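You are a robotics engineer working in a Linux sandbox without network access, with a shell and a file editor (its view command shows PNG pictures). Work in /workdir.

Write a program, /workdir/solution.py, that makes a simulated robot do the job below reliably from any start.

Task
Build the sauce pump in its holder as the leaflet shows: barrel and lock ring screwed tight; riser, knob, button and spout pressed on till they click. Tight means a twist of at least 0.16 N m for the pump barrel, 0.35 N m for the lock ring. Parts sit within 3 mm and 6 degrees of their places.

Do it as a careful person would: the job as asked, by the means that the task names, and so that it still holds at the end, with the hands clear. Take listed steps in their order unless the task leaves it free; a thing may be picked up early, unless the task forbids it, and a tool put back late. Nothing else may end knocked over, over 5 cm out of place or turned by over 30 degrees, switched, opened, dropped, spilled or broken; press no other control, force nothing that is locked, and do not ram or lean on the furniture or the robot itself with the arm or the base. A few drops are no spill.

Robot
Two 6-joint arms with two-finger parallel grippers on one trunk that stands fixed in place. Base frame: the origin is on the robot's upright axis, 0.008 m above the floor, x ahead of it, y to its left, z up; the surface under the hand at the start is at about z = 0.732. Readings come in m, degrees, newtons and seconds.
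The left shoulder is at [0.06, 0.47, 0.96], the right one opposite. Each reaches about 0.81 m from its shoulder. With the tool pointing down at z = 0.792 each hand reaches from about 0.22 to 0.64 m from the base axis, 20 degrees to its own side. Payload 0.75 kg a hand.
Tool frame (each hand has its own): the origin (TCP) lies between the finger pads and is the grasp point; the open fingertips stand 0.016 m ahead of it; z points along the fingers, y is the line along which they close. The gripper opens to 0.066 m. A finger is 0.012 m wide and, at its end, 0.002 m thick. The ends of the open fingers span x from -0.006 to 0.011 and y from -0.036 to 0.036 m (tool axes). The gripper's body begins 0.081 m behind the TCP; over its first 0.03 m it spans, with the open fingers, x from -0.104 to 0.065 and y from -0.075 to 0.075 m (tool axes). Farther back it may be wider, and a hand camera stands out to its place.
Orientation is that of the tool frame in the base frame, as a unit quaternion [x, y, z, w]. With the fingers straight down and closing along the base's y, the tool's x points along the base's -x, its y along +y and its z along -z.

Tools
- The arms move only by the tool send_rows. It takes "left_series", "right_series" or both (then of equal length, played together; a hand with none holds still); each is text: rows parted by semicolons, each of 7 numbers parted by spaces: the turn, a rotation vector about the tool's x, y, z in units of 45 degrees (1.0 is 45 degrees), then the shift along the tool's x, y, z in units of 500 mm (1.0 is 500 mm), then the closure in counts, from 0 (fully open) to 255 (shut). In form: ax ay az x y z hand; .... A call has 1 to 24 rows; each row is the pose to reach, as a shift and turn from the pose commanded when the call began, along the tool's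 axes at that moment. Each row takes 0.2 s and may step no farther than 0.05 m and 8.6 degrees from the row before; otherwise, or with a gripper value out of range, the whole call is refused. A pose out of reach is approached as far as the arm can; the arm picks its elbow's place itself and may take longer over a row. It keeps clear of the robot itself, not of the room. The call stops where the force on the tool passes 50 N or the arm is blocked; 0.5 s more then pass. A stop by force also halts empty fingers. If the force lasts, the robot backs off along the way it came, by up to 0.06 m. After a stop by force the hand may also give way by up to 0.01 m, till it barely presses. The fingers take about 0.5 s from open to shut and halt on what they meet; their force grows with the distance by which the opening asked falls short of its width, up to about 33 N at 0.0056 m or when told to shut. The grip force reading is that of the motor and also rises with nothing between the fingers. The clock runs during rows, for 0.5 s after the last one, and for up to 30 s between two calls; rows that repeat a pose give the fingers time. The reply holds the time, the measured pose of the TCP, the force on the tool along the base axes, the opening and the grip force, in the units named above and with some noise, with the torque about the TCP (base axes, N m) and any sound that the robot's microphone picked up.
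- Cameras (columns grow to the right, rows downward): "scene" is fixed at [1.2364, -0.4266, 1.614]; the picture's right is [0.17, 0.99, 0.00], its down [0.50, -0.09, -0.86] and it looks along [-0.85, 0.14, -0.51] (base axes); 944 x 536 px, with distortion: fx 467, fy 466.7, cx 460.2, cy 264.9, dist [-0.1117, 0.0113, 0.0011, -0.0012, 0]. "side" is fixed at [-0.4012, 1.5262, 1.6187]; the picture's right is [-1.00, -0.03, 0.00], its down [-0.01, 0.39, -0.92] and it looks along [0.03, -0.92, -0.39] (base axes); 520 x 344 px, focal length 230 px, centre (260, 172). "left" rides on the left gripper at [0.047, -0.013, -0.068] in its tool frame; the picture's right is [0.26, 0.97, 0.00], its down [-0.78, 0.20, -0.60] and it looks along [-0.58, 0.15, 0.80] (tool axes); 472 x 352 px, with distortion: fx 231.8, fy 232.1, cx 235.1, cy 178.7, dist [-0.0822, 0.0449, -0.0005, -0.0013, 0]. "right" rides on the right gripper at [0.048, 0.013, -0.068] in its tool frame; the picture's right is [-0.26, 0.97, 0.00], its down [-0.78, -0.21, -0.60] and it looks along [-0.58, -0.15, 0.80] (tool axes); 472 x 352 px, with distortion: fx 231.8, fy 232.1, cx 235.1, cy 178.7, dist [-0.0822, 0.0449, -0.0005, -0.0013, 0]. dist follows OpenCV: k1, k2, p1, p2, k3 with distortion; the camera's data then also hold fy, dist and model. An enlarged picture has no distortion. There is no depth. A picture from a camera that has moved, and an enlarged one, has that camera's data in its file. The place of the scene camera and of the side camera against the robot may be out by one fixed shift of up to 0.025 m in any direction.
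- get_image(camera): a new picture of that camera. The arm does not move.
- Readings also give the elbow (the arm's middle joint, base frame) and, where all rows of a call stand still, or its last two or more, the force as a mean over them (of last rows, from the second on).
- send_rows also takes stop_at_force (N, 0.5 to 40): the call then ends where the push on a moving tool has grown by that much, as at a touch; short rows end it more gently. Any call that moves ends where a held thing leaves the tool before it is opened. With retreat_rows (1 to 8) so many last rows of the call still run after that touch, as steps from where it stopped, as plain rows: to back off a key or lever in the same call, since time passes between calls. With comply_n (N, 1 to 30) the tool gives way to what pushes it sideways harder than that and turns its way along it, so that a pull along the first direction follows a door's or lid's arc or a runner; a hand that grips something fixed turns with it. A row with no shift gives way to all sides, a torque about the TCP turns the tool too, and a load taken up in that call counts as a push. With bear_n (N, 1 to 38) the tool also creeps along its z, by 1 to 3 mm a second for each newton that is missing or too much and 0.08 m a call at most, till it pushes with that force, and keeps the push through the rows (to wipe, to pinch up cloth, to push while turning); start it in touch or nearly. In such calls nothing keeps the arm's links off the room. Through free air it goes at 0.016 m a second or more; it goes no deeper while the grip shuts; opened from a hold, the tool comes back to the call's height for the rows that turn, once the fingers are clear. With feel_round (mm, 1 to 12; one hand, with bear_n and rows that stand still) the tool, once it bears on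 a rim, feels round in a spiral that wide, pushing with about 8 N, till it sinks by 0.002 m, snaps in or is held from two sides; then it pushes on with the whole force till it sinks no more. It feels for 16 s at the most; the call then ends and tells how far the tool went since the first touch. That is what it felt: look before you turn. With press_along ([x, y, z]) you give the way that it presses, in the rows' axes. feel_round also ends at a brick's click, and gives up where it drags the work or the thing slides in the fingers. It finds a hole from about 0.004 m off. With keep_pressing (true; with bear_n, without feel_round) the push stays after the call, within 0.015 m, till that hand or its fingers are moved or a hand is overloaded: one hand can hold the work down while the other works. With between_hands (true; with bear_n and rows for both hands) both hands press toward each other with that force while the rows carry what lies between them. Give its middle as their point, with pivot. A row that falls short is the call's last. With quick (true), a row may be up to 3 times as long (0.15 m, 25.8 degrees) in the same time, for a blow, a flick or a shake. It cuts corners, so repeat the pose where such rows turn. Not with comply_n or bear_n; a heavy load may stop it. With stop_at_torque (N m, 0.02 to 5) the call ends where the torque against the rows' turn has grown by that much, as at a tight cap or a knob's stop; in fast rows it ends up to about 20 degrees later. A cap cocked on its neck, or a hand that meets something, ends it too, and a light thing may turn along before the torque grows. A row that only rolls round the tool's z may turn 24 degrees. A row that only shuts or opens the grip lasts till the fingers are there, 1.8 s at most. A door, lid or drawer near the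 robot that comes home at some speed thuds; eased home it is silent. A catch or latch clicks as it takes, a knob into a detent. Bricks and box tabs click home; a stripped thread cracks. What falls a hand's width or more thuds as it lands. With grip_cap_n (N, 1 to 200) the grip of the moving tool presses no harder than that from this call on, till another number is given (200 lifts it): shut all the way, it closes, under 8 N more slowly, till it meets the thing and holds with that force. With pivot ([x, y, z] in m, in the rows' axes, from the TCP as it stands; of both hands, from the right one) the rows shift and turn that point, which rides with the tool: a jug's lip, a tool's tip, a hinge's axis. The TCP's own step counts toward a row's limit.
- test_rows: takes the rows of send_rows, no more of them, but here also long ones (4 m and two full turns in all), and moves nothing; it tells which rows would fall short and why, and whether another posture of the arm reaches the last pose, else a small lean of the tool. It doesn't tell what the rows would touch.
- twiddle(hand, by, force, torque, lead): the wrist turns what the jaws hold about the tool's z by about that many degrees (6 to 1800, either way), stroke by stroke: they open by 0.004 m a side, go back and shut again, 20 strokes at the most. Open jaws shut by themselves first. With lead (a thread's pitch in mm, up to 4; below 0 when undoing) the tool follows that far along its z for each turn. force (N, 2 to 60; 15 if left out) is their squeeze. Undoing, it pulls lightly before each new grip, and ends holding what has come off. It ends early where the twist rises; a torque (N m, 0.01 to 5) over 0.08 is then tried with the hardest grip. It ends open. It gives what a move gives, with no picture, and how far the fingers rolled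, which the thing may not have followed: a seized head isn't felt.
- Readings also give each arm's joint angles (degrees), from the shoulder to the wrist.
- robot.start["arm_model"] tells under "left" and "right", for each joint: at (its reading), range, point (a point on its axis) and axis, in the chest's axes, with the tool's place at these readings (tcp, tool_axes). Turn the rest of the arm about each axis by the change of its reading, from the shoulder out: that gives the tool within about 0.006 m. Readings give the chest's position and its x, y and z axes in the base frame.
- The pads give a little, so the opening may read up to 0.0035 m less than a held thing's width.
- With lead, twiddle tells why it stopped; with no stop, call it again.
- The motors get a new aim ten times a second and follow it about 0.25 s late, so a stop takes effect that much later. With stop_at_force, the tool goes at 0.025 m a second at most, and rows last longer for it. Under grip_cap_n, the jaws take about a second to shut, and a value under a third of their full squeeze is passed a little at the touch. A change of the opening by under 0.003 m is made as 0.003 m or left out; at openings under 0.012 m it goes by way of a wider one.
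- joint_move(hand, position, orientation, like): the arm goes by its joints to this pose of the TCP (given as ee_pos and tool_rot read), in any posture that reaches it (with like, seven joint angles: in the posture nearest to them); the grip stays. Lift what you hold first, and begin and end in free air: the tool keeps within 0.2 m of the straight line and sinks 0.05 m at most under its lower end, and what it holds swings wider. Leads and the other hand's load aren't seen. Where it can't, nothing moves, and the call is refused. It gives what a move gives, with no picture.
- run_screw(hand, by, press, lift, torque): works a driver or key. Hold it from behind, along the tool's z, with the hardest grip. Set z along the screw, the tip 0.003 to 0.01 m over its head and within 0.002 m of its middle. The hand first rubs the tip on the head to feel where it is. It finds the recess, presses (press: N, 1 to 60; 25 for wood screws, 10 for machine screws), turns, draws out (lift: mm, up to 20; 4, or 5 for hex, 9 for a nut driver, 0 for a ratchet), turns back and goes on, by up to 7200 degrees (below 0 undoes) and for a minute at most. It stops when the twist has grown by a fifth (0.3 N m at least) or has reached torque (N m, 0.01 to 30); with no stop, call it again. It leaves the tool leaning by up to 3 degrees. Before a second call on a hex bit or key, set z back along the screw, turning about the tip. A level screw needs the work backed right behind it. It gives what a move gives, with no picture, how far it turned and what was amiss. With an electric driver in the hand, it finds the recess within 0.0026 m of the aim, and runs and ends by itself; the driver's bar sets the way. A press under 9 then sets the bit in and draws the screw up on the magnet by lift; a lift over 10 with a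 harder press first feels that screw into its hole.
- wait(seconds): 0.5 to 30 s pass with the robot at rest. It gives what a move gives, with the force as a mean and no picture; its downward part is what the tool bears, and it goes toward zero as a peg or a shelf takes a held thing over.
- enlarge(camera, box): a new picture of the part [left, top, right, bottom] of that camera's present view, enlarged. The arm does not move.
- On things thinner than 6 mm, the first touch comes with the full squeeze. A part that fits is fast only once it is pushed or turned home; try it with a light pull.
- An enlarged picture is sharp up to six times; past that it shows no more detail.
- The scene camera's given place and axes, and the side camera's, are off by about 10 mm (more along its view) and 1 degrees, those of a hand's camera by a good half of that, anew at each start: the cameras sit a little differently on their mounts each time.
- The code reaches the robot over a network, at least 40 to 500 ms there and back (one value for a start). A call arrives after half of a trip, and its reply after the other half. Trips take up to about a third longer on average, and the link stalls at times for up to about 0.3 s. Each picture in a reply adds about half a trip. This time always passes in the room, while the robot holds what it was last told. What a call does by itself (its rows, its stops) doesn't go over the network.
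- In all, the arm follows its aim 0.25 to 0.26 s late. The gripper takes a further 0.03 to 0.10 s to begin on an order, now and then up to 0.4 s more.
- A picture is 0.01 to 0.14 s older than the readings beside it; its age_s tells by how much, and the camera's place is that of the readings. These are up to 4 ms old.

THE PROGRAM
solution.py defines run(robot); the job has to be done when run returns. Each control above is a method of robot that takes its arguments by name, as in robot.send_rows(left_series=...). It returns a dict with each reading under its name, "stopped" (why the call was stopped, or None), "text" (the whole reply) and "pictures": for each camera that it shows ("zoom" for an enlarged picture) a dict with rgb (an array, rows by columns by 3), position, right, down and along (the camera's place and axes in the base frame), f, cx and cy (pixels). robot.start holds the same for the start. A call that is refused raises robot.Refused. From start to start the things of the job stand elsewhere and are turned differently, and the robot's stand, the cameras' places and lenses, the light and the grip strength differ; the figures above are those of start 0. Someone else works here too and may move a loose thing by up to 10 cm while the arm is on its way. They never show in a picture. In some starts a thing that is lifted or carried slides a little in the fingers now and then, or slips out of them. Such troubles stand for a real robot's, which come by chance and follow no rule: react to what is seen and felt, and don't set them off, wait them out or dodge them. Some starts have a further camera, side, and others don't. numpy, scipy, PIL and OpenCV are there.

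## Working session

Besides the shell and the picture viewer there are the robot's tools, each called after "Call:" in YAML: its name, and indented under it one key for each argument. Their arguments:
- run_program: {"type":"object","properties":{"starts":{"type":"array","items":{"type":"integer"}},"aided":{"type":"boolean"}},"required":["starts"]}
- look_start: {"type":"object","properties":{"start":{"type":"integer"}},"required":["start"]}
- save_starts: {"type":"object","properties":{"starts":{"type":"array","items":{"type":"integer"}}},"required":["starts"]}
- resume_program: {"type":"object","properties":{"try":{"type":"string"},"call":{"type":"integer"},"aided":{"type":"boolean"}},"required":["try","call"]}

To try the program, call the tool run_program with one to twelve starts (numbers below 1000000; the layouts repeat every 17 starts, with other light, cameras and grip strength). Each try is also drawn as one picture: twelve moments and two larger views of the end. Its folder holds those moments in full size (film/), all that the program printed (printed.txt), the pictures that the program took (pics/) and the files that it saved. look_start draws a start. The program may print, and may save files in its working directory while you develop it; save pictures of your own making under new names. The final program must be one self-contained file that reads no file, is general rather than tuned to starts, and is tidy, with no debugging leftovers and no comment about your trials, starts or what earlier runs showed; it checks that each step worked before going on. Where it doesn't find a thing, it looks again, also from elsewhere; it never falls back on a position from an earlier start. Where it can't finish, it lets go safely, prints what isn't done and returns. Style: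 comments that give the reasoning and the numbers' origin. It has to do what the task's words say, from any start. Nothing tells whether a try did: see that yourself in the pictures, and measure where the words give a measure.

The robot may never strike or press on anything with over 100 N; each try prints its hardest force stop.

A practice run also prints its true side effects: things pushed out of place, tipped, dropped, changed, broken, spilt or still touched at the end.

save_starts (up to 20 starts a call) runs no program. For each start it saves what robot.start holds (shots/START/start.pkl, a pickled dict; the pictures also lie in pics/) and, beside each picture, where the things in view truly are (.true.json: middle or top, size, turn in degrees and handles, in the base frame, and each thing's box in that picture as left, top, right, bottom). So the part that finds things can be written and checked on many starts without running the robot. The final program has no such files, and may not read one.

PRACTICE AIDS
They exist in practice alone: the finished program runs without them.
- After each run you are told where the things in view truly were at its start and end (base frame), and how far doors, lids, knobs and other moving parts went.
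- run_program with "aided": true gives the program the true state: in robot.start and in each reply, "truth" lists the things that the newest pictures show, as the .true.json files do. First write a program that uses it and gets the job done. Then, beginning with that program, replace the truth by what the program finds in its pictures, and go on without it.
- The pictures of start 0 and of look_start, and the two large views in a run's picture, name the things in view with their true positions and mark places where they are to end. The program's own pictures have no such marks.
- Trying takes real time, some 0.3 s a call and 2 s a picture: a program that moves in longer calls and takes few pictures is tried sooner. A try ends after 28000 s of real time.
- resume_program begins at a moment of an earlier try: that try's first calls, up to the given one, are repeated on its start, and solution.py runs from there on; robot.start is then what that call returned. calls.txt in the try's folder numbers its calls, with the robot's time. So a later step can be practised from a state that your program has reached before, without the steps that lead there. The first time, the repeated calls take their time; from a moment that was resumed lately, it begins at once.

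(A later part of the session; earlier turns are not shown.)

```bash
cd /workdir && cat src/m_handle.py
```

```text
# ---------------------------------------------------------------- handling parts

def measure_grip(bench):
    """See how the held part lies in the fingers, where it may have slid or swung round."""
    arm, thing = bench.working, bench.held
    thing.place, thing.views = arm.tool @ bench.grip, []
    bench.snap(arm, thing)
    view, shape, best = thing.views[-1], thing.shape, (0.7 * FOUND, bench.grip)
    if thing.kind is SPRING:
        shape, view.edges = SPRING_ENVELOPE, busy_outlines(view.edges, length(view.eye - thing.middle) / view.focal[0])
    for swing, spread, doubt in [(0, (1.2, 0.8, 1.2, 1.5, 2.5, 1.5), 0)] + [(swing, (4, 0.8, 4, 2, 9, 2), 0.03)
                                                                            for swing in (0, -20, 20, -40, 40, -60, 60)]:
        if swing and best[0] > FOUND:
            break
        guess = view.tool @ turned(bench.grip, rot_y(swing), np.array([PAD_X, 0, TIP_Z / 2]))
        place, share = fit(shape, guess, [view], spread, view.tool, bench.hiders(thing))
        if share - doubt > best[0]:
            best = share - doubt, inverse(view.tool) @ thing.kind.like(place, view.tool @ bench.grip)
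    log(" in hand", round(best[0], 2), fmt(best[1] @ inverse(bench.grip)), arm.gap)
    if best[1] is bench.grip and not holds(arm, bench.width):
        raise Lost("it is no longer in the fingers")
    bench.grip, thing.place = best[1], arm.tool @ best[1]


def holds(arm, width):
    """Whether the fingers have shut on something of this width. The pads give by up to 3.5 mm."""
    return max(width - 4.5 * MM, 0.5 * MM) < arm.gap < width + 1.5 * MM


def take(bench, thing, hold, lift):
    """Pick a part up, unless a last look shows that it lies too far off for this hold."""
    arm, planned = hold.arm, thing.place
    bench.travel(arm, arm.postures(drawn_back(hold.tool, 40 * MM)), hold.gap)
    bench.snap(arm, thing)
    share = bench.measure(thing, (3, 3, 0.8, 1, 1, 3), 1)
    log(" hover", round(share, 2), fmt(inverse(planned) @ thing.place))
    if share < FOUND:
        raise Lost("it is no longer there")
    if thing.kind.apart(planned, thing.place) > 5 * MM:
        return
    tool = thing.place @ inverse(planned) @ hold.tool
    arm.settle(tool, tool[:3, 2], 1.6 * MM)
    # The closing fingers centre the part between them.
    grip = shifted(inverse(arm.tool) @ thing.place, [0, -(inverse(arm.tool) @ tool)[1, 3], 0])
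    arm.set_gap(0)
    log(" gap", arm.gap, round(hold.width, 4))
    if not holds(arm, hold.width):
        raise Lost("the fingers missed it")
    bench.held, bench.grip, bench.width, bench.origin = thing, grip, hold.width, thing.place
    arm.load, start = thing.kind.bulk.mass, arm.tool
    # What is too heavy to lift so far out is drawn nearer first.
    for pull in (0, 0.03, 0.06, 0.09):
        arm.move(shifted(start, lift * UP + pull * arm.inward(start[:3, 3])), 10 * MM)
        if arm.tool[2, 3] - start[2, 3] > 0.4 * lift or burden(arm.q, arm.load) < HEAVY:
            break
    measure_grip(bench)


def height_over(bench, place):
    return (bench.working.tool @ bench.grip)[2, 3] - place[2, 3]


def steer(bench, place, poses, force=0):
    """Take the held part through poses over a place, pressing it down. Returns the height that it gets to."""
    bench.working.bear(poses @ inverse(bench.grip), force, bench.grip[:3, 3])
    trace(bench, place)
    # The valve block tips out of its holder if the pump is pushed aside.
    if length((bench.working.tool @ bench.grip - place)[:2, 3]) > 6 * MM:
        raise Trouble("it is pushed aside")
    return height_over(bench, place)


def glide(bench, place, heights, force=0):
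    return steer(bench, place, [shifted(place, height * UP) for height in heights], force)


def sink(bench, place, lowest):
    """Lower the held part over a place until it rests, or is down to lowest. Returns its height.

    The arm gives by 1 mm for 2 N, so a step of 4 mm that is blocked presses lightly and shows as a lag.
    """
    height, stalls = height_over(bench, place), 0
    while height > lowest and stalls < 2:
        step = 2 * MM if stalls else min(4 * MM, height - lowest + 2 * MM)
        before, height = height, glide(bench, place, height - step * np.array([0.4, 0.7, 0.85, 0.94, 0.98, 1]), 2 * stalls)
        stalls = stalls + 1 if before - height < 0.8 * MM else 0
    trace()
    return height


def sunflower(k):
    """Points that cover a disc evenly, from its middle outward."""
    return rot_z(137.5 * k) @ [0.5 * MM * np.sqrt(k), 0, 0]


def rock(bench, place, home):
    """Walk a part down a rod that it grips, by rocking it. Under a plain push the soft arm would lunge as it frees.

    Where it stalls above the height home it is pressed harder, and a little aside in case it rests on a rim.
    """
    height, force, stalls = height_over(bench, place), 6, 0
    axis = bench.working.inward(place[:3, 3])
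    while height > 1.5 * MM and force < 24:
        here = shifted(place, height * UP + sunflower(2 * stalls))
        poses = [turned(here, rot(axis * np.radians(tilt)), apply(here, bench.held.shape.middle))
                 for tilt in (-4, 0, 4, 0) * 4 + (0,)]
        before, height = height, steer(bench, place, poses, force)
        force, stalls = (force + 2, stalls + 1) if before - height < 0.8 * MM else (max(force - 1, 5), 0)
        if before - height > 6 * MM or stalls and height < home:
            break
    trace()
    if force >= 24:
        raise Trouble("it sticks on the rod")


def peck(bench, place, rim):
    """Find the opening for a part that rests on a rim at this height. Returns the place where it went in.

    It is lifted and set down on point after point: sliding it would drag the loose parts along.
    """
    bias = np.zeros(3)
    for offset in map(sunflower, range(18)):
        spot = shifted(place, offset - bias)
        if glide(bench, spot, rim + MM * np.array([4, 6, 6, 4, 2.5, 1.5, 0.7, 0, -0.7, -1.4, -2.1, -2.8, -3.5])) < rim - 1.5 * MM:
            trace()
            return spot
        bias[:2] += 0.35 * ((bench.working.tool @ bench.grip)[:3, 3] - place[:3, 3] - offset)[:2]
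    trace()
    raise Trouble("it does not go in")


def feed(bench, place, lowest, home, rubbing):
    """Lower the held part into a place, past all rims. Returns the line it took.

    Below the height rubbing it grips the rod. It is in once it rests below the height home.
    """
    spot = place
    for _ in range(10):
        height = sink(bench, spot, lowest)
        if height < home:
            return spot
        if height < rubbing:
            rock(bench, place, home)
        else:
            spot = peck(bench, place, height)
    raise Trouble("it does not go in")


def back_off(arm, points):
    """Draw the hand back along its fingers until they are well clear of these points, as far as the arm can."""
    goal = None
    for by in np.arange(20, 91, 10) * MM:
        if not arm.reaches(drawn_back(arm.tool, by)):
            break
        goal = drawn_back(arm.tool, by)
        if by > 35 * MM and hand_clearance(apply(inverse(goal), points), arm.gap)[0] > 15 * MM:
            break
    if goal is not None:
        arm.move(goal, 8 * MM)


def let_go(bench, opening):
    arm, thing = bench.working, bench.held
    arm.load = 0
    arm.bear([arm.tool] * 2, 0)
    thing.place, thing.views, bench.held = arm.tool @ bench.grip, [], None
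    arm.set_gap(bench.width + opening)
    back_off(arm, thing.skin)


def hover(bench, place, height):
    """Carry the held part to this height over a place. Returns False if it has slid so that the hold is no good."""
    arm, before = bench.working, bench.grip
    bench.travel(arm, arm.postures(shifted(place, height * UP) @ inverse(bench.grip)))
    measure_grip(bench)
    return bench.held.kind.apart(before, bench.grip) < 3 * MM


def put_down(bench, hold):
    """Put the held part on the table, unless it has slid so that the hold is no good. Returns whether it did."""
    thing, place = bench.held, hold.tool @ bench.grip
    if hover(bench, place, hold.stop.lift):
        if sink(bench, place, -3 * MM) > 6 * MM:
            bench.working.move(shifted(bench.working.tool, 20 * MM * UP), 10 * MM)
            bench.shunned.append(place[:2, 3])
            raise Trouble("it does not come down to the table")
        let_go(bench, hold.stop.opening)
        thing.place = thing.kind.like(hold.stop.rest.place)
    return not bench.held


def bring(bench, thing, goal, aside=False):
    """Get a part to hover over the goal, by way of stopovers if need be, and return its pose at the goal.

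    With aside, get it only to a stopover.
    """
    for _ in range(12):
        hold = next_hold(bench, thing, goal, aside)
        log("hold", hold.arm.name, "lean", round(angle_between(hold.tool[:3, 2], -UP)), hold.tool[:3, 3], "pick" if not bench.held else "goal" if hold.stop is goal else "put", np.degrees(hold.arm.solve(hold.tool)[0]).round())
        if not bench.held:
            # What is stuck part way into the pump has to be lifted straight out.
            offset = goal.place[:3, 3] + goal.lift * UP - thing.place[:3, 3]
            take(bench, thing, hold, max(30 * MM, offset[2] * (length(offset[:2]) < 10 * MM)))
        elif hold.stop is goal:
            place = hold.tool @ bench.grip
            if hover(bench, place, goal.lift):
                return place
        elif put_down(bench, hold) and aside:
            return thing.place
    raise Trouble("it keeps shifting")


def free_hand(bench):
    """Open the fingers a little and draw them back from whatever they are at."""
    arm, bench.held = bench.working, None
    arm.load = 0
    arm.bear([arm.tool] * 2, 0)
    if arm.closure == 255:
        arm.set_gap(arm.gap + OPENING)
    back_off(arm, bench.obstacles())
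```

```bash
cd /workdir && cat src/j_bench.py src/k_search.py
```

```text
# ---------------------------------------------------------------- moving about and looking

SAFE = 20 * MM  # kept from all things on the way; the arm cuts corners by up to 15 mm
FLOOR = 40 * MM  # a further height kept on the way: together they clear a lying barrel that someone has moved


class Thing:
    def __init__(self, kind, place):
        self.kind, self.shape, self.place, self.views = kind, kind.shape, kind.like(place), []

    @property
    def middle(self):
        return apply(self.place, self.shape.middle)

    @property
    def skin(self):
        return apply(self.place, self.shape.skin)


def strain(q):
    """A cost for postures near the joints' limits, where the arm is least exact and has no room to correct."""
    _, shoulder, elbow, forearm, wrist, roll = np.moveaxis(np.abs(np.degrees(q)), -1, 0)
    excess = [(shoulder - 65) / 4, (50 - elbow) / 18, (forearm - 60) / 35, (35 - wrist) / 15, (wrist - 103) / 14,
              (roll - 150) / 18]
    return (np.maximum(excess, 0) ** 2).sum(0)


def hand_clearance(points, gap):
    """Least distances of the fingers and of the gripper's body from points in tool axes."""
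    folded = np.stack([points[..., 0], np.abs(points[..., 1]) - gap / 2, points[..., 2]], -1)
    return FINGERS[1].depth(folded).min(-1, initial=1), HAND_BODY.depth(points).min(-1, initial=1)


class Bench:
    """The arms and what is known to lie on the table. One arm works at a time while the other is parked."""

    def __init__(self, robot):
        self.arms = [Arm(robot, "left"), Arm(robot, "right")]
        self.table, self.things, self.ghosts, self.shunned = 0.738, [], [], []
        self.edges = self.neutral = self.working = None
        self.held = self.grip = self.width = self.origin = None

    def margin(self, points):
        """How far points lie within the table's edges."""
        return -(points[..., :2] @ self.edges[:, :2].T + self.edges[:, 2]).max(-1)

    def obstacles(self, *but):
        """Points on the things known, and on the ghosts of those that may still be where they were lost."""
        skins = [thing.skin for thing in self.things + self.ghosts if thing not in (self.held, *but)]
        return np.vstack([np.zeros((0, 3)), *skins])

    def hiders(self, *but):
        return [(thing.shape, thing.place) for thing in self.things if thing not in but]

    def clearance(self, arm, q, points, gap=None):
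        """The least distances of an arm and its load from these points and from the level floor above the table."""
        tool, joints, _ = arm.chain(q)
        local, gap = apply(inverse(tool), points), arm.gap if gap is None else gap
        local = local[np.linalg.norm(local + [0, 0, 0.06], axis=1) < 0.26]
        corners = np.vstack([finger_corners(gap), HAND_BODY.points])
        forearm = joints[3] - joints[2]
        high = points[points[:, 2] > joints[3, 2] - 0.1] - joints[2]
        high -= np.outer(np.clip(high @ forearm / FOREARM ** 2, 0, 1), forearm)
        gaps = [*hand_clearance(local, gap), np.linalg.norm(high, axis=1).min(initial=1) - 45 * MM]
        if self.held and arm is self.working:
            shape = self.held.shape
            corners = np.vstack([corners, apply(self.grip, shape.skin)])
            local = apply(inverse(self.grip), local)
            gaps.append(shape.depth(local[np.linalg.norm(local - shape.middle, axis=1) < shape.radius + SAFE]).min(initial=1))
        return np.array([min(gaps), (corners @ tool[2, :3]).min() + tool[2, 3] - self.table - FLOOR])

    def climb(self, arm, q, back, height):
        """Postures from q back along the fingers, then up to a height; toward the shoulder if the reach needs it."""
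        path = [q]
        for by in np.arange(0.025, back + 0.01, 0.025):
            posture, fine = arm.solve(drawn_back(arm.forward(q), by))
            if not fine:
                break
            path.append(posture)
        for _ in range(20):
            tool = arm.forward(path[-1])
            rise, inward = min(self.table + height - tool[2, 3], 0.03), arm.inward(tool[:3, 3])
            if rise < 3 * MM:
                break
            choices, fine = arm.solve([shifted(tool, rise * UP + pull * inward) for pull in np.arange(0, 0.05, 0.005)])
            fine &= np.abs(choices - path[-1]).max(1) < 0.5
            path.append(choices[fine.argmax()] if fine.any() else path[-1] - [0, rise / 0.5, 0, 0, 0, 0])
        return path

    def travel(self, arm, goal, gap=None):
        """Go to a posture by the lowest way that is free. The fingers take a new gap once they have climbed clear."""
        if self.working not in (None, arm):
            self.travel(self.working, PARKED)
        self.working, points = arm, self.obstacles()
        ends = [(q, width, self.clearance(arm, q, points, width) - 3 * MM, arm.forward(q)[:3, 3])
                for q, width in ((arm.q, None), (goal, gap))]

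        @cache
        def lack(q, width):
            # Near its ends the way may be as tight as they are.
            needed = np.min([room + np.array([0.25, 0.5]) * length(arm.forward(q)[:3, 3] - end)
                             for _, _, room, end in ends], axis=0).clip(max=SAFE)
            return max(*(needed - self.clearance(arm, q, points, width)) / needed.clip(4 * MM), 0)

        def rated(path, width):
            clear = all(arm.clear_of_body(arm.forward(q)) for q in path[1:])
            return max(0.5 * (not clear), *(lack(tuple(q), width) for q in path)), path

        best = (0.7, None, None)
        for height in (0, 0.08, 0.11, 0.14, 0.18, 0.22, 0.27, 0.33, 0.4):
            up, down = (min((rated(self.climb(arm, q, back, height), width) for back in (0, 0.05, 0.1)), key=itemgetter(0))
                        for q, width, _, _ in ends)
            across = rated([up[1][-1], *arm.arc(up[1][-1], down[1][-1], 0.03)], gap)
            best = min(best, (max(up[0], across[0], down[0]), up[1][1:], across[1][1:] + down[1][-2::-1]), key=itemgetter(0))
            if best[0] == 0:
                break
        if best[0]: log(" travel lack", round(best[0], 2))
        _, up, rest = best
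        if rest is None:
            raise Trouble("there is no free way for the arm")
        if gap is not None:
            if up:
                arm.follow(up)
            arm.want_gap(gap)
        arm.follow(rest if gap is not None else up + rest)

    def viewpoint(self, arms, thing, slant):
        """An arm and a posture from which a thing shows at about this slant, from a side not seen yet."""
        middle, points, choices = thing.middle, self.obstacles(), []
        back = max(2.6 * thing.shape.radius - 0.1, 0)
        # Where the thing is to stand in tool axes: ahead of the fingers, or on the side that the camera faces.
        stances = np.array([(0.005, 0, 0.1), (0.005, 0, 0.15), (-0.05, 0, 0.08), (-0.1, 0, 0.06), (-0.08, 0, 0.15)])
        stances += back * unit(stances - [0.047, 0, -0.068])
        for arm in arms:
            outward = bearing(middle - arm.shoulder)
            turns = [tool_pose((0, 0, 0), outward + side, lean, roll - side) for roll in range(-150, 151, 30)
                     for side, lean in ((0, 0), (0, 20), (0, 40), (0, 55), (60, 30), (-60, 30), (180, 20))]
            tools = np.array([shifted(turn, middle - turn[:3, :3] @ stance) for turn in turns for stance in stances])
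            q, fine = arm.solve(tools)
            sights = (tools @ arm.mount)[:, :3, 3] - middle
            cost = (strain(q) + np.abs(q - arm.q).max(1) / 3 + 1.5 * (arm is not self.working)
                    + 15 * np.linalg.norm(sights, axis=1) + np.abs(np.degrees(np.arccos(unit(sights)[:, 2])) - slant) / 10)
            for view in thing.views[-3:]:
                cost += 5 * np.exp(7 * (unit(sights) @ unit(view.eye - middle) - 1))
            choices += [(cost[k], arm, q[k], middle + sights[k]) for k in np.nonzero(fine)[0]]
        best, marks = (np.inf, None, None), thing.skin[::len(thing.skin) // 20 + 1]
        for cost, arm, q, eye in sorted(choices, key=itemgetter(0)):
            if cost >= best[0]:
                break
            if self.clearance(arm, q, points).min() > SAFE:
                hidden = [shape.hides(apply(inverse(place), marks), apply(inverse(place), eye))
                          for shape, place in self.hiders(thing)]
                best = min(best, (cost + 6 * np.any(hidden, axis=0).mean(), arm, q), key=itemgetter(0))
        if best[1] is None:
            raise Trouble(f"no camera gets a view of the {thing.kind.name}")
        return best[1:]

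    def snap(self, arm, thing, margin=8 * MM):
        """A close-up of a thing from where the arm stands."""
        around = margin * np.vstack([np.eye(3), -np.eye(3)])
        thing.views.append(arm.close_up((thing.skin[::5, None] + around).reshape(-1, 3)))

    def look(self, thing, slant, margin=8 * MM):
        arm, q = self.viewpoint([self.working] if self.held else self.arms, thing, slant)
        self.travel(arm, q)
        self.snap(arm, thing, margin)

    def measure(self, thing, spread, count=2):
        """Fit a thing to its newest close-ups. Returns the share of its lines that were met."""
        place, share = fit(thing.shape, thing.place, thing.views[-count:], spread, hiders=self.hiders(thing))
        thing.place = thing.kind.like(place, thing.place)
        if thing.kind is BALL:
            # Balls glint with 0.45 or more, other round things with 0.3 at the most.
            share *= ramp(np.mean([glint(view, thing.middle) for view in thing.views[-count:]]), 0.15, 0.4)
        return share


# ---------------------------------------------------------------- taking stock

TABLE_AREA = (0.18, -0.75), (0.86, 0.72)  # all that the arms reach
# Close-ups meet 40 to 75 % of a thing's lines where it is, and a quarter at the most where it is not.
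FOUND = 0.3


def sunk(bench, kind, place, *but):
    """How deep a thing would be in the table or in the things known."""
    points = apply(place, kind.shape.skin[::3])
    depths = [shape.depth(apply(inverse(its_place), points)).min() for shape, its_place in bench.hiders(*but)
              if length(apply(its_place, shape.middle) - points.mean(0)) < shape.radius + kind.shape.radius]
    return -min([points[:, 2].min() - bench.table, *depths])


def suspects(bench, kind, chart, rests, carrier):
    """Rated poses where a thing of this kind may lie, on a carrier or (with None) anywhere."""
    outline_of_carrier = carrier and cKDTree(carrier.skin[:, :2])

    def allowed(points):
        return outline_of_carrier.query(points[:, :2])[0] < 10 * MM if carrier else bench.margin(points) > -0.05

    guesses = chart.guesses(kind, rests, allowed, bench.neutral, 8)
    if kind is BALL and not carrier:
        guesses = guesses[:4] + chart.sparkles(bench.neutral, allowed)
    rated = []
    for score, place in guesses:
        # The leaflet stands behind the work, so that the robot can read it.
        if score < 0.4 * guesses[0][0] and kind is not BALL or kind is LEAFLET and min(place[0, 0], place[0, 3]) < 0.6:
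            continue
        views = carrier and carrier.views or chart.best_views(apply(place, kind.shape.middle))
        # What lies on a carrier may lean on its rim.
        spread = (4, 4, 4, 6, 6, 6) if carrier else (4, 4, 2, 2, 2, 6) if kind in PARTS else (4, 4, 1, 0.3, 0.3, 3)
        place, share = fit(kind.shape, place, views, spread, hiders=[(carrier.shape, carrier.place)] if carrier else [])
        rating = (share + 0.5 * score) * ramp(sunk(bench, kind, place), 12 * MM, 5 * MM)
        if kind is BALL and views:
            rating *= 0.25 + 0.75 * ramp(np.mean([glint(view, apply(place, kind.shape.middle)) for view in views]), 0.05, 0.3)
        rated.append((rating, place))
    return rated


def examine(bench, kind, places):
    """Take two close-ups where these poses lie. Returns how well the best of them proves true, and that thing."""
    def merit(place, share):
        # The table's height is known to 2 mm, and the shapes overlap by up to 1 mm where they touch.
        overlap = sunk(bench, kind, place) - 1 * MM - 2 * MM * (apply(place, kind.shape.points)[:, 2].min() < bench.table)
        return share * ramp(overlap, min(8 * MM, 0.4 * kind.shape.radius), 0)

    thing = Thing(kind, places[0])
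    try:
        for slant in (15, 40):
            bench.look(thing, slant, 15 * MM)
    except Trouble:
        log("unseen", kind.name, thing.middle.round(3), extra(bench.working))
        return 0, None
    if kind.symmetry != "ball" and abs(thing.place[2, 2]) < 0.7:
        # A lying thing is easily taken end for end, and may have rolled.
        places += [turned(thing.place, rot_z(180), thing.middle)]
        places += [places[0] @ pose(rot_z(roll)) for roll in (-14, 14, -28, 28, -45, 45) if kind.symmetry == "none"]
    hiders = bench.hiders()
    fits = [fit(kind.shape, place, thing.views, (5, 5, 3, 4, 4, 6), hiders=hiders) for place in places]
    place, share = max(fits, key=lambda entry: merit(*entry))
    if kind in PARTS and kind is not BALL and 0.6 * FOUND < share < 1.5 * FOUND:
        # It may lean, or rest in a way that its shape does not foretell.
        fits += [fit(kind.shape, turned(place, rot(turn), thing.middle), thing.views, (5, 5, 3, 8, 8, 8), hiders=hiders)
                 for turn in np.radians(20) * np.vstack([np.eye(3), -np.eye(3)])]
    thing.place = kind.like(max(fits, key=lambda entry: merit(*entry))[0])
    share = bench.measure(thing, (1.5, 1.5, 1.5, 2, 2, 2))
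    log("examined", kind.name, thing.middle.round(3), round(share, 2), round(sunk(bench, kind, thing.place) / MM, 1), round(merit(thing.place, share), 2))
    known = any(other.kind is kind and length(other.middle - thing.middle) < 6 * MM for other in bench.things)
    return merit(thing.place, share) * (not known), thing


def hunt(bench, kind, chart, rests, sites=10):
    """A thing of this kind that the chart shows besides those known, or None. So many sites may get a close look."""
    rated = suspects(bench, kind, chart, rests, None)
    rating, place = max(rated, key=itemgetter(0), default=(0, None))
    if kind in (LEAFLET, DISH):
        # At the chart's far rim little more than the leaflet's foot shows.
        return Thing(kind, place) if rating > (0.55 if kind is DISH else 0.2) else None
    if rating > 0.7 and kind not in (HOLDER, BOARD, BALL):
        return Thing(kind, place)
    for carrier in bench.things:
        if carrier.kind in CARRIERS and kind not in (HOLDER, BOARD) and (rating < 0.45 or kind is BALL):
            rated += suspects(bench, kind, chart, rests, carrier)
    places = [place for rating, place in sorted(rated, key=itemgetter(0), reverse=True) if rating > 0.15]
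    best = (FOUND, None)
    for count in range(sites):
        # A middling fit counts only if the next few sites do no better.
        if not places or best[1] and best[0] > FOUND + 0.15 - 0.04 * count:
            break
        site = [length(apply(place, kind.shape.middle) - apply(places[0], kind.shape.middle)) < 0.6 * kind.shape.radius + 4 * MM
                for place in places]
        best = max(best, examine(bench, kind, [place for place, here in zip(places, site) if here][:5]), key=itemgetter(0))
        places = [place for place, here in zip(places, site) if not here]
    return best[1]


def sweep(bench):
    """Pictures of the whole table."""
    views = []
    for arm in bench.arms:
        for q in SURVEY:
            bench.travel(arm, q)
            views.append(arm.picture())
    return views


def take_stock(bench):
    """Calibrate, then find the things; the plainest first, so that they no longer pass for the harder ones."""
    for arm in bench.arms:
        arm.follow(arm.arc(arm.q, PARKED))
    views = sweep(bench)
    bench.table, veins = calibrate(bench.arms, views, bench.table)
    bench.edges = ConvexHull(veins).equations
    log("calibrated", round(bench.table, 4), len(veins))
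    chart = Chart(views, bench.table, *TABLE_AREA)
    # The tall things come before any that need a close look, which brings the hand low.
    for kind in (LID, LEAFLET, PISTON, DISH, BLOCK, HOLDER, BOARD, GUIDE, BUTTON, RING, LOCK_RING, KNOB, SPRING,
                 BARREL, RISER, SPOUT, BALL):
        for _ in range(kind.count):
            thing = hunt(bench, kind, chart, kind.usual_rests())
            log("stock", kind.name, thing and thing.middle.round(3))
            if thing:
                bench.things.append(thing)
                chart.erase(kind, thing.place)
                if kind is LID:
                    bench.neutral = chart.cast_of(kind, thing.place)
        dishes = [thing.place for thing in bench.things if thing.kind is DISH]
        if kind is DISH and dishes:
            nearest = max(dishes, key=lambda place: place[1, 3])
            bench.things.append(Thing(RECIPE_CORNER, nearest @ pose(rot_z(180 * (nearest[0, 0] < 0)))))


def chart_around(bench, points, level):
    """A chart of a level within 16 cm of the way between two points, from new pictures."""
    low, high, views = np.min(points, axis=0)[:2], np.max(points, axis=0)[:2], []
    along = np.linspace(*points, int(length(high - low) / 0.12) + 1)[:, :2]
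    for x, y in [*(along[-1] + 0.07 * np.array([(1, 1), (1, -1), (-1, -1), (-1, 1)])), *along[::-1]]:
        try:
            arm, q = bench.viewpoint(bench.arms, Thing(LID, pose(position=[x, y, level])), 10)
            bench.travel(arm, q)
        except Trouble:
            continue
        views.append(arm.picture())
    return Chart(views, level, low - 0.16, high + 0.16)


def find_again(bench, kind, *points):
    """Look for a thing that is missing, however it lies: between the two points where it got lost, then everywhere."""
    def charts():
        if points:
            yield chart_around(bench, points, bench.table), 4
        for lid in bench.things:
            if lid.kind is LID and lid.place[2, 3] > bench.table + Chart.CEILING:
                yield chart_around(bench, [lid.middle] * 2, lid.place[2, 3]), 3
        yield Chart(sweep(bench), bench.table, *TABLE_AREA), 10

    for chart, sites in charts():
        for other in bench.things:
            if np.abs(other.skin[:, 2] - chart.table - Chart.CEILING / 2).min() < Chart.CEILING / 2:
                chart.erase(other.kind, other.place)
        for rests in (kind.usual_rests(), kind.rests)[:1 + (len(kind.rests) > 1)]:
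            thing = hunt(bench, kind, chart, rests, sites)
            if thing:
                return thing
    raise Trouble(f"the {kind.name} is nowhere to be seen")
```

```bash
cd /workdir && cat src/f_parts.py src/h_fit.py src/c_view.py src/g_gripper.py
```

```text
# ---------------------------------------------------------------- the parts
# Measured in close-ups. Each part's frame is at its foot, z up as it sits in the pump. The pump's own frame is the
# holder's: on the table under the barrel, x toward the riser.

SPAN = 66  # from the barrel's axis to the riser's
EGG = ((0, 0, 10), (SPAN, 0, 0))


def bore(radius, top, *floors, x=0):
    """A round cavity, open above; floors are (radius, height) from the deepest up."""
    steps = [corner for (r, z), (_, above) in zip(floors, floors[1:]) for corner in ((r, z), (r, above))]
    return Swept([(0, floors[0][1]), *steps, floors[-1], (radius, top), (radius, top + 2), (0, top + 2)], at=(x, 0, 0))


Bulk = namedtuple("Bulk", "centre mass")


class Kind:
    """A kind of thing. symmetry is "none", "round", "reversible" (round, with like ends) or "ball"."""

    def __init__(self, name, colour, symmetry, shape, usual=(0,), count=1):
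        self.name, self.colour, self.symmetry, self.shape = name, colour, symmetry, shape
        self.usual, self.count = usual, count

    def apart(self, a, b):
        """How far the thing moves between two poses, leaving out turns that do not show."""
        arm = self.shape.radius * (self.symmetry != "ball")
        marks = self.shape.middle + arm * np.array([[0, 0, 1], [0, 0, -1], [self.symmetry == "none", 0, 0]])
        return np.linalg.norm(apply(a, marks) - apply(b, marks), axis=1).max()

    def like(self, place, other=None):
        """The same pose, turned as near to another as its symmetry allows; by default so that its y lies level."""
        if self.symmetry == "none":
            return place
        axis = place[:3, 2]
        if other is None:
            axis = UP if self.symmetry == "ball" else -axis if self.symmetry == "reversible" and axis[2] < 0 else axis
            rotation = rot_z(bearing(axis)) @ rot_y(angle_between(axis, UP))
        elif self.symmetry == "ball":
            rotation = other[:3, :3]
        else:
            rotation = Rotation.align_vectors(axis, other[:3, 2])[0].as_matrix() @ other[:3, :3]
        return pose(rotation, apply(place, self.shape.middle) - rotation @ self.shape.middle)

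    def usual_rests(self):
        return [rest for rest in self.rests if any(abs(angle_between(rest[:3, 2], UP) - tilt) < 6 for tilt in self.usual)]

    @cached_property
    def bulk(self):
        """Its centre of mass and its mass in kg, if it is of steel or of plastic."""
        low, high = self.shape.points.min(0), self.shape.points.max(0)
        cloud = np.random.default_rng(0).uniform(low, high, (20000, 3))
        inside = self.shape.depth(cloud) < 0
        return Bulk(cloud[inside].mean(0), inside.mean() * np.prod(high - low) * (7900 if self.colour == "steel" else 1300))

    def leanings(self, rest):
        """Poses on the edge of its foot from which it safely falls back into this rest."""
        def tipped(heading, tilt):
            place = turned(rest, rot_z(heading) @ rot_y(tilt) @ rot_z(-heading), apply(rest, self.bulk.centre))
            return shifted(place, -apply(place, self.shape.points)[:, 2].min() * UP)

        found = []
        for heading in bearing(rest[:3, 0] if abs(rest[2, 0]) < 0.7 else rest[:3, 2]) + np.arange(0, 360, 90):
            rises = np.diff([apply(tipped(heading, tilt), self.bulk.centre)[2] for tilt in range(3, 49, 3)]) > 0.02 * MM
            tilt = 0.55 * (3 + 3 * np.argmin([*rises, False]))
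            found += [tipped(heading, tilt)] if tilt > 12 else []
        return found

    @cached_property
    def rests(self):
        """Its poses on a level top, middle over the origin: upright, and where else its centre of mass lies low."""
        chance, points = np.random.default_rng(0), self.shape.points
        if self.symmetry == "none":
            ups = unit(np.vstack([np.unique(-ConvexHull(points).equations[:, :3].round(2), axis=0),
                                  chance.normal(size=(1500, 3))]))
        else:
            last = {"round": 180, "reversible": 90, "ball": 0}[self.symmetry]
            ups = np.array([[np.sin(a), 0, np.cos(a)] for a in np.radians(range(last + 1))])
        heights = ups @ self.bulk.centre - (ups @ points.T).min(1)
        steady = np.where(ups @ ups.T > np.cos(np.radians(14)), heights, 1).argmin(1) == np.arange(len(ups))
        rests = []
        for up in [UP, *ups[steady & (heights < 2.5 * heights.min()) & (ups[:, 2] < 0.95)]]:
            rotation = Rotation.align_vectors(UP, up)[0].as_matrix()
            rests.append(pose(rotation, -np.r_[(rotation @ self.shape.middle)[:2], (points @ up).min()]))
        return rests


HOLDER = Kind("holder", "black", "none", Shape(
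    Swept([(0, 0), (0.01, 0), (0.01, 5), (0, 5)], rectangle(177, 118.5), at=(27.7, 0, 0)),
    Swept([(18.8, 5), (29.3, 5), (29.3, 18), (18.8, 18)], EGG),
    *[Swept([(0, 5), (4, 5), (4, 7.5), (0, 7.5)], at=(x, y, 0)) for x in (-53.5, 109) for y in (-51, 51)]))
BOARD = Kind("drying board", "blue", "none", Shape(
    Swept([(0, 0), (0.01, 0), (0.01, 8), (0, 8)], rectangle(208, 88)),
    *[Swept([(0, 8), (7.7, 8), (7.7, 22), (0, 22)], at=(x, 0, 0)) for x in (-75, -15)],
    *[Swept([(5.2, 8), (8.6, 8), (8.6, 13), (5.2, 13)], at=(75, y, 0)) for y in (-22, 22)]))
LEAFLET = Kind("leaflet", "white", "none", Shape(
    Swept([(0, -4), (0.01, -4), (0.01, 0), (0, 0)], rectangle(297, 420), at=(69, 0, 134), rotation=rot_y(-62))))
DISH = Kind("dish", "white", "none", Shape(
    Swept([(0, 0), (4, 0), (8, 14), (5, 14), (2, 3), (0, 3)], rectangle(214, 84))), count=2)
# A recipe card stands behind the dishes, where the cameras get no full view. Its corner of the table is kept clear.
RECIPE_CORNER = Kind("recipe card", None, "none", Shape(Hull(list(itertools.product((190, 450), (-450, -130), (0, 280))))))
BLOCK = Kind("valve block", "white", "none", Shape(
    Swept([(0, 0), (17.9, 0), (17.9, 34), (0, 34)], EGG),
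    cavities=[bore(22.8, 34, (8.7, 12), (22.8, 18.3)), bore(12.8, 34, (8.7, 12), (12.8, 18.3), x=SPAN)]))
BALL = Kind("valve ball", "steel", "ball", Shape(Wire([(0, 0, 8)], 8)), count=2)
BARREL = Kind("pump barrel", "steel", "round", Shape(Swept(
    [(18, 0), (21.5, 0), (21.5, 9.1), (21.5, 76), (26.6, 76), (26.6, 84.7), (21.1, 84.7), (21.1, 101), (19.2, 101),
     (18, 100)])), usual=(90,))
RISER = Kind("riser pipe", "steel", "round", Shape(Swept(
    [(8.7, 0), (11.9, 0), (11.9, 79.2), (15.8, 79.2), (15.8, 85), (11.9, 85), (11.9, 92), (8.9, 92), (8.9, 108),
     (7.7, 109), (5.9, 109), (5.9, 82), (8.7, 82)])), usual=(90,))
SPRING = Kind("return spring", "steel", "reversible", Shape(Swept([(14.2, 0), (16.7, 4), (16.7, 42), (14.2, 42)])))
SPRING_ENVELOPE = Shape(Swept([(0, 0), (16.9, 0), (16.9, 44), (0, 44)]))
PISTON = Kind("piston", "white", "round", Shape(Swept(
    [(0, 0), (13, 0), (13, 2.5), (17.4, 2.5), (17.4, 7.5), (17.4, 10.4), (17.4, 16), (4.5, 16), (4.5, 95), (3.2, 95),
     (3.2, 105), (2.2, 106), (0, 106)])))
GUIDE = Kind("rod guide", "yellow", "round", Shape(Swept(
    [(5.1, 0), (17, 0), (17, 10.3), (20.9, 10.3), (20.9, 13.8), (11, 13.8), (11, 23.6), (10.6, 24), (5.9, 24),
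     (5.1, 23.2)])))
LID = Kind("pump lid", "steel", "none", Shape(
    Swept([(0, 0), (74.8, 0), (74.8, 14), (71.9, 14), (71.9, 2), (0, 2)], at=(22, 0, 0)),
    cavities=[bore(22.8, 2, (22.8, -2)), bore(13, 2, (13, -2), x=SPAN)]))
LOCK_RING = Kind("lock ring", "black", "round", Shape(Swept(
    [(22, 0), (28.2, 0), (28.2, 18.8), (27.2, 19), (27.2, 22), (13, 22), (12.2, 21.2), (12.2, 18), (22, 18)])))
RING = Kind("portion ring", "green", "reversible", Shape(Swept(
    [(5, 0.8), (5.9, 0), (12, 0.3), (12, 8.7), (5.9, 9), (5, 8.2)])), count=2)
KNOB = Kind("pump knob", "black", "round", Shape(Swept(
    [(0, 10), (3.5, 10), (3.5, 0), (10.8, 0), (10.8, 11.2), (21, 15), (21, 17.7), (21, 22.6), (20.5, 23), (14.2, 23),
     (13.4, 22.2), (13.4, 18), (0, 18)])))
BUTTON = Kind("colour button", "red", "round", Shape(Swept(
    [(0, 0), (12.3, 0), (12.9, 0.8), (12.9, 12.4), (10.4, 15), (0, 15)])))
SPOUT = Kind("spout", "steel", "none", Shape(
    Swept([(0, 18), (9.3, 18), (9.3, 1.7), (10.8, 0), (13.4, 0), (13.4, 18), (13.4, 28.1), (9.4, 32.1), (0, 32.1)]),
    Wire([(12, 0, 25.3), (39.7, 0, 27.9), (43.4, 0, 27.6), (46.4, 0, 25.9), (48.6, 0, 22.8), (52, 0, 15.4)], 4.4),
    cavities=[Swept([(0, -6), (7.4, -6), (4.5, 0), (0, 0)], at=(52, 0, 15.4), rotation=rot_y(-25))]), usual=(90, 180))
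PARTS = (BLOCK, BALL, BARREL, RISER, SPRING, PISTON, GUIDE, LID, LOCK_RING, RING, KNOB, BUTTON, SPOUT)
CARRIERS = (HOLDER, BOARD, LID, RING)  # other things may lie on these


# ---------------------------------------------------------------- fitting shapes to pictures

def edge_field(rgb, blur=0.7):
    """Per pixel the colour gradient as a vector of doubled angle, so that both senses of an edge count alike."""
    # The root evens out the contrast on black and on white parts.
    shades = cv2.GaussianBlur(np.sqrt(rgb.astype(np.float32) + 4), (0, 0), blur)
    gx, gy = (cv2.Sobel(shades, cv2.CV_32F, dx, 1 - dx, scale=1 / 8) for dx in (1, 0))
    field = np.dstack([(gx * gx - gy * gy).sum(-1), (2 * gx * gy).sum(-1)])
    return field / np.sqrt(np.hypot(field[..., :1], field[..., 1:]) + 1e-9)


def busy_outlines(field, pixel):
    """The edge field of the patches in which edges crowd. It outlines a spring, whose own edges are mostly glints."""
    def disc(width):
        return cv2.getStructuringElement(cv2.MORPH_ELLIPSE, (int(width / pixel) | 1,) * 2)

    strength = np.hypot(field[..., 0], field[..., 1])
    busy = cv2.morphologyEx(cv2.GaussianBlur(strength / (strength + 0.5), (0, 0), 1), cv2.MORPH_CLOSE, disc(1.2 * MM))
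    return edge_field(np.dstack([256 * cv2.morphologyEx(busy, cv2.MORPH_OPEN, disc(4 * MM)) ** 2] * 3), 1.5)


def sample(image, pixels):
    """Values of an image at an array of rows by columns by 2 pixels."""
    return cv2.remap(image, pixels.astype(np.float32), None, cv2.INTER_LINEAR)


def glint(view, middle):
    """How much the brightest small spot stands out within a ball, as the logarithm of a ratio. Steel mirrors the lamps."""
    grid = np.stack(np.meshgrid(*[np.linspace(-9.6, 9.6, 49) * MM] * 2), -1)
    pixels = view.project(middle) + grid * view.focal / ((middle - view.eye) @ view.place[:3, 2])
    light = np.log(sample(view.rgb, pixels).min(-1) + 25.0)
    bars = np.ones((1, 13)), np.ones((13, 1)), np.eye(9), np.eye(9)[::-1]
    spots = np.min([cv2.morphologyEx(light, cv2.MORPH_TOPHAT, bar.astype(np.uint8)) for bar in bars], axis=0)
    return spots[np.hypot(*grid.T) < 5.2 * MM].max()


class Sighting:
    """The lines of a shape that one view should show, and how their pixels move when the shape moves."""

    def __init__(self, view, shape, place, moves, hiders):
        self.view = view
        eye = apply(inverse(place), view.eye)
        self.pixel = length(eye - shape.middle) / view.focal[0]
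        points, tangents = shape.lines(eye, max(shape.radius / 25, 2.5 * self.pixel))
        keep = np.nonzero(view.contains(view.project(apply(place, points)), 4))[0]
        for other, its_place in [(shape, place), *view.hiders, *hiders]:
            back = inverse(its_place)
            keep = keep[~other.hides(apply(back @ place, points[keep]), apply(back, view.eye))]
        self.points, self.tangents = points[keep], tangents[keep]
        self.follow(place, moves)

    def follow(self, place, moves):
        view, points = self.view, apply(place, self.points)
        self.pixels = view.project(points)
        ahead = unit(view.project(points + 0.1 * MM * self.tangents @ place[:3, :3].T) - self.pixels)
        self.across = np.c_[-ahead[:, 1], ahead[:, 0]]
        self.doubled = np.c_[self.across[:, 0] ** 2 - self.across[:, 1] ** 2, 2 * self.across.prod(1)]
        self.slopes = np.stack([view.project(apply(move, points)) - self.pixels for move in moves], -1) * 100

    def support(self, changes, blur):
        """For each change of pose, how well the lines then lie on edges, give or take blur (metres)."""
        field = self.view.edges
        strength = np.hypot(field[..., :1], field[..., 1:])
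        field = cv2.GaussianBlur(field / (strength + 0.3), (0, 0), max(blur / self.pixel, 0.5))
        every = slice(None, None, len(self.points) // 150 + 1)
        pixels = self.pixels[every] + np.einsum("pak,ck->cpa", self.slopes[every], changes)
        return (sample(field, pixels) * self.doubled[every]).sum(-1).mean(-1)

    def edges_near(self, reach):
        """Edges met across each line within reach (pixels): their offsets and how sure each is (0 to 1)."""
        offsets = np.arange(-reach - 3, reach + 3.1, 0.75)
        field = sample(self.view.edges, self.pixels[:, None] + offsets[:, None] * self.across[:, None])
        along = (field * self.doubled[:, None]).sum(-1)
        strength = np.maximum(along - 1.2 * np.sqrt(np.maximum((field ** 2).sum(-1) - along ** 2, 0)), 0)
        before, here, after = strength[:, :-2], strength[:, 1:-1], strength[:, 2:]
        # Sharpening leaves weak echoes beside each strong edge.
        strongest = cv2.dilate(here, np.ones((1, 9)))
        sure = (here > before) * (here >= after) * here ** 2 / (here ** 2 + 0.15 * strongest ** 2 + 0.012)
        shift = 0.375 * (after - before) / np.maximum(2 * here - before - after, 1e-6)
        return offsets[1:-1] + np.clip(shift, -0.4, 0.4), sure


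def fit(shape, place, views, spread, frame=None, hiders=(), search=True):
    """The pose near place that best lays the shape's lines on the views' edges, and the share of lines met.

    spread says how far off place may be along (mm) and about (degrees) the axes of frame.
    """
    frame = pose(position=apply(place, shape.middle)) if frame is None else frame
    spread = np.r_[np.array(spread[:3]) * MM, np.radians(spread[3:])]

    def moved(change):
        return frame @ pose(rot(change[3:] * spread[3:]), change[:3] * spread[:3]) @ inverse(frame)

    def look(change):
        seen = [Sighting(view, shape, moved(change) @ place, moves, hiders) for view in views]
        return [sighting for sighting in seen if len(sighting.points) >= 8]

    moves, change = [moved(0.01 * step) for step in np.eye(6)], np.zeros(6)
    sightings = look(change)
    if not sightings:
        return place, 0.0
    width = max(spread[:3].max(), spread[3:].max() * shape.radius)
    if search:
        # Random poses, drawn ever closer round the best ones so far.
        chance, best = np.random.default_rng(0), np.zeros((1, 6))
        for scale in (1, 0.4, 0.16):
            changes = best[chance.integers(len(best), size=1200)] + scale * chance.normal(size=(1200, 6))
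            support = sum(sighting.support(changes, 0.2 * scale * width) for sighting in sightings)
            best = changes[np.argsort(-support * np.exp(-0.01 * (changes ** 2).sum(1)))[:8]]
        change, width = best[0], 0.25 * width
        sightings = look(change) or sightings
    # The cameras' places are known to a millimetre only, so each view but the last may shift by about that much.
    state = np.r_[change, np.zeros(2 * len(sightings))]
    for tolerance in (width, width / 2, width / 4, 0, 0, 0, 0):
        information, pull, met = np.eye(len(state)), -state, []
        for k, sighting in enumerate(sightings):
            own, play = np.r_[:6, 6 + 2 * k, 7 + 2 * k], (sighting is not sightings[-1]) * 0.7 * MM / sighting.pixel
            sighting.follow(moved(state[:6]) @ place, moves)
            sighting.pixels += play * state[own[6:]]
            # The shapes are measured to about 0.2 mm.
            sigma = max(max(tolerance, 0.25 * MM) / sighting.pixel, 0.9)
            offsets, sure = sighting.edges_near(3 * sigma)
            chances = sure * np.exp(-0.5 * (offsets / sigma) ** 2)
            total = chances.sum(1)
            slopes = np.c_[np.einsum("pak,pa->pk", sighting.slopes, sighting.across), play * sighting.across]
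            # Neighbouring points err alike, so a view counts as 40 measurements at the most.
            weight = min(1, 40 / len(total)) / sigma ** 2 / (total + 0.15)
            information[np.ix_(own, own)] += slopes.T @ (slopes * (weight * total)[:, None])
            pull[own] += slopes.T @ (weight * (chances * offsets).sum(1))
            met.append(chances.max(1))
        state = state + 1.2 * np.linalg.solve(information, pull)
    return moved(state[:6]) @ place, float(np.concatenate(met).mean())


# ---------------------------------------------------------------- pictures

def given_place(picture):
    """The camera's pose as the robot reckons it (x right, y down, z along)."""
    u, _, v = np.linalg.svd(np.column_stack([picture["right"], picture["down"], picture["along"]]))
    return pose(u @ v, picture["position"])


class View:
    """A picture of a hand camera, with its true place."""

    def __init__(self, picture, arm, motors=None):
        self.arm, self.gap, self.rgb = arm, arm.gap, picture["rgb"]
        self.focal = np.array([picture["f"], picture.get("fy", picture["f"])])
        self.centre = np.array([picture["cx"], picture["cy"]])
        self.dist = np.array(picture.get("dist", np.zeros(5)), float)
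        self.motors = arm.solve(given_place(picture) @ inverse(arm.given_mount))[0] if motors is None else motors
        self.locate()

    def locate(self):
        self.tool = self.arm.forward(self.arm.actual(self.motors))
        self.place = self.tool @ self.arm.mount
        self.eye = self.place[:3, 3]
        self.hiders = fingers_at(self.tool, self.gap)

    def clear(self):
        """A mask of the pixels that are well clear of the hand's own fingers."""
        height, width = self.rgb.shape[:2]
        pixels = np.stack(np.meshgrid(np.arange(2, width, 4), np.arange(2, height, 4)), -1)
        points = self.eye + 0.2 * unit(self.rays(pixels)) @ self.place[:3, :3].T
        hidden = np.any([shape.hides(apply(inverse(place), points), apply(inverse(place), self.eye))
                         for shape, place in self.hiders], axis=0)
        mask = cv2.erode((~hidden).reshape(pixels.shape[:2]).astype(np.uint8), np.ones((5, 5)))
        return cv2.resize(mask, (width, height), interpolation=cv2.INTER_NEAREST)

    @cached_property
    def edges(self):
        return edge_field(self.rgb)

    def project(self, points):
        """Pixels of points; those behind the camera or far off its axis come out beyond the picture."""
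        local = (points - self.eye) @ self.place[:3, :3]
        depth = np.maximum(local[..., 2], 1e-3)
        x, y = local[..., 0] / depth, local[..., 1] / depth
        if self.dist.any():
            k1, k2, p1, p2, k3 = self.dist
            r2 = np.minimum(x * x + y * y, 2.2)
            scale = 1 + r2 * (k1 + r2 * (k2 + r2 * k3))
            x, y = (x * scale + 2 * p1 * x * y + p2 * (r2 + 2 * x * x),
                    y * scale + 2 * p2 * x * y + p1 * (r2 + 2 * y * y))
        return np.stack([x, y], -1) * self.focal + self.centre

    def rays(self, pixels):
        """Directions in the camera's own axes."""
        matrix = np.array([[self.focal[0], 0, self.centre[0]], [0, self.focal[1], self.centre[1]], [0, 0, 1]])
        flat = cv2.undistortPointsIter(np.asarray(pixels, float).reshape(-1, 1, 2), matrix, self.dist,
                                       None, None, (cv2.TERM_CRITERIA_COUNT, 12, 0)).reshape(-1, 2)
        return np.c_[flat, np.ones(len(flat))]

    def contains(self, pixels, margin=2):
        size = np.array(self.rgb.shape[1::-1])
        return np.all((pixels >= margin) & (pixels <= size - 1 - margin), axis=-1)


# ---------------------------------------------------------------- the gripper
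# Measured in pictures that one hand took of the other. Sections are (z, x from, x to, y from, y to) in tool axes.

def lofted(*sections):
    return Hull([(x, y, z) for z, *spans in sections for x in spans[:2] for y in spans[2:]])


FINGER_SECTIONS = ((16, -2.3, 8.3, 0, 2), (-35, -24, 21, 3.5, 22), (-50, -30, 29, 5, 25), (-75, -28, 20, 5, 25))
FINGERS = {side: Shape(lofted(*[(z, x0, x1, side * y0, side * y1) for z, x0, x1, y0, y1 in FINGER_SECTIONS]))
           for side in (1, -1)}
HAND_BODY = Shape(lofted((-75, -42, 28, -75, 75), (-110, -42, 28, -75, 75)),
                  lofted((-70, 28, 66, -25, 25), (-96, 28, 66, -25, 25)),
                  lofted((-93, -108, -100, -23, 23), (-115, -120, -42, -23, 23), (-141, -85, -42, -23, 23)),
                  lofted(*[(z, -45, front, -35, 35) for z, front in ((-110, 30), (-150, 34), (-190, 37), (-230, 40))]))


def fingers_at(tool, gap):
    return [(shape, tool @ pose(position=[0, side * gap / 2, 0])) for side, shape in FINGERS.items()]


def finger_corners(gap):
    return np.vstack([apply(place, shape.points) for shape, place in fingers_at(np.eye(4), gap)])


HAND_CORNERS = np.vstack([finger_corners(40 * MM), HAND_BODY.points])
```

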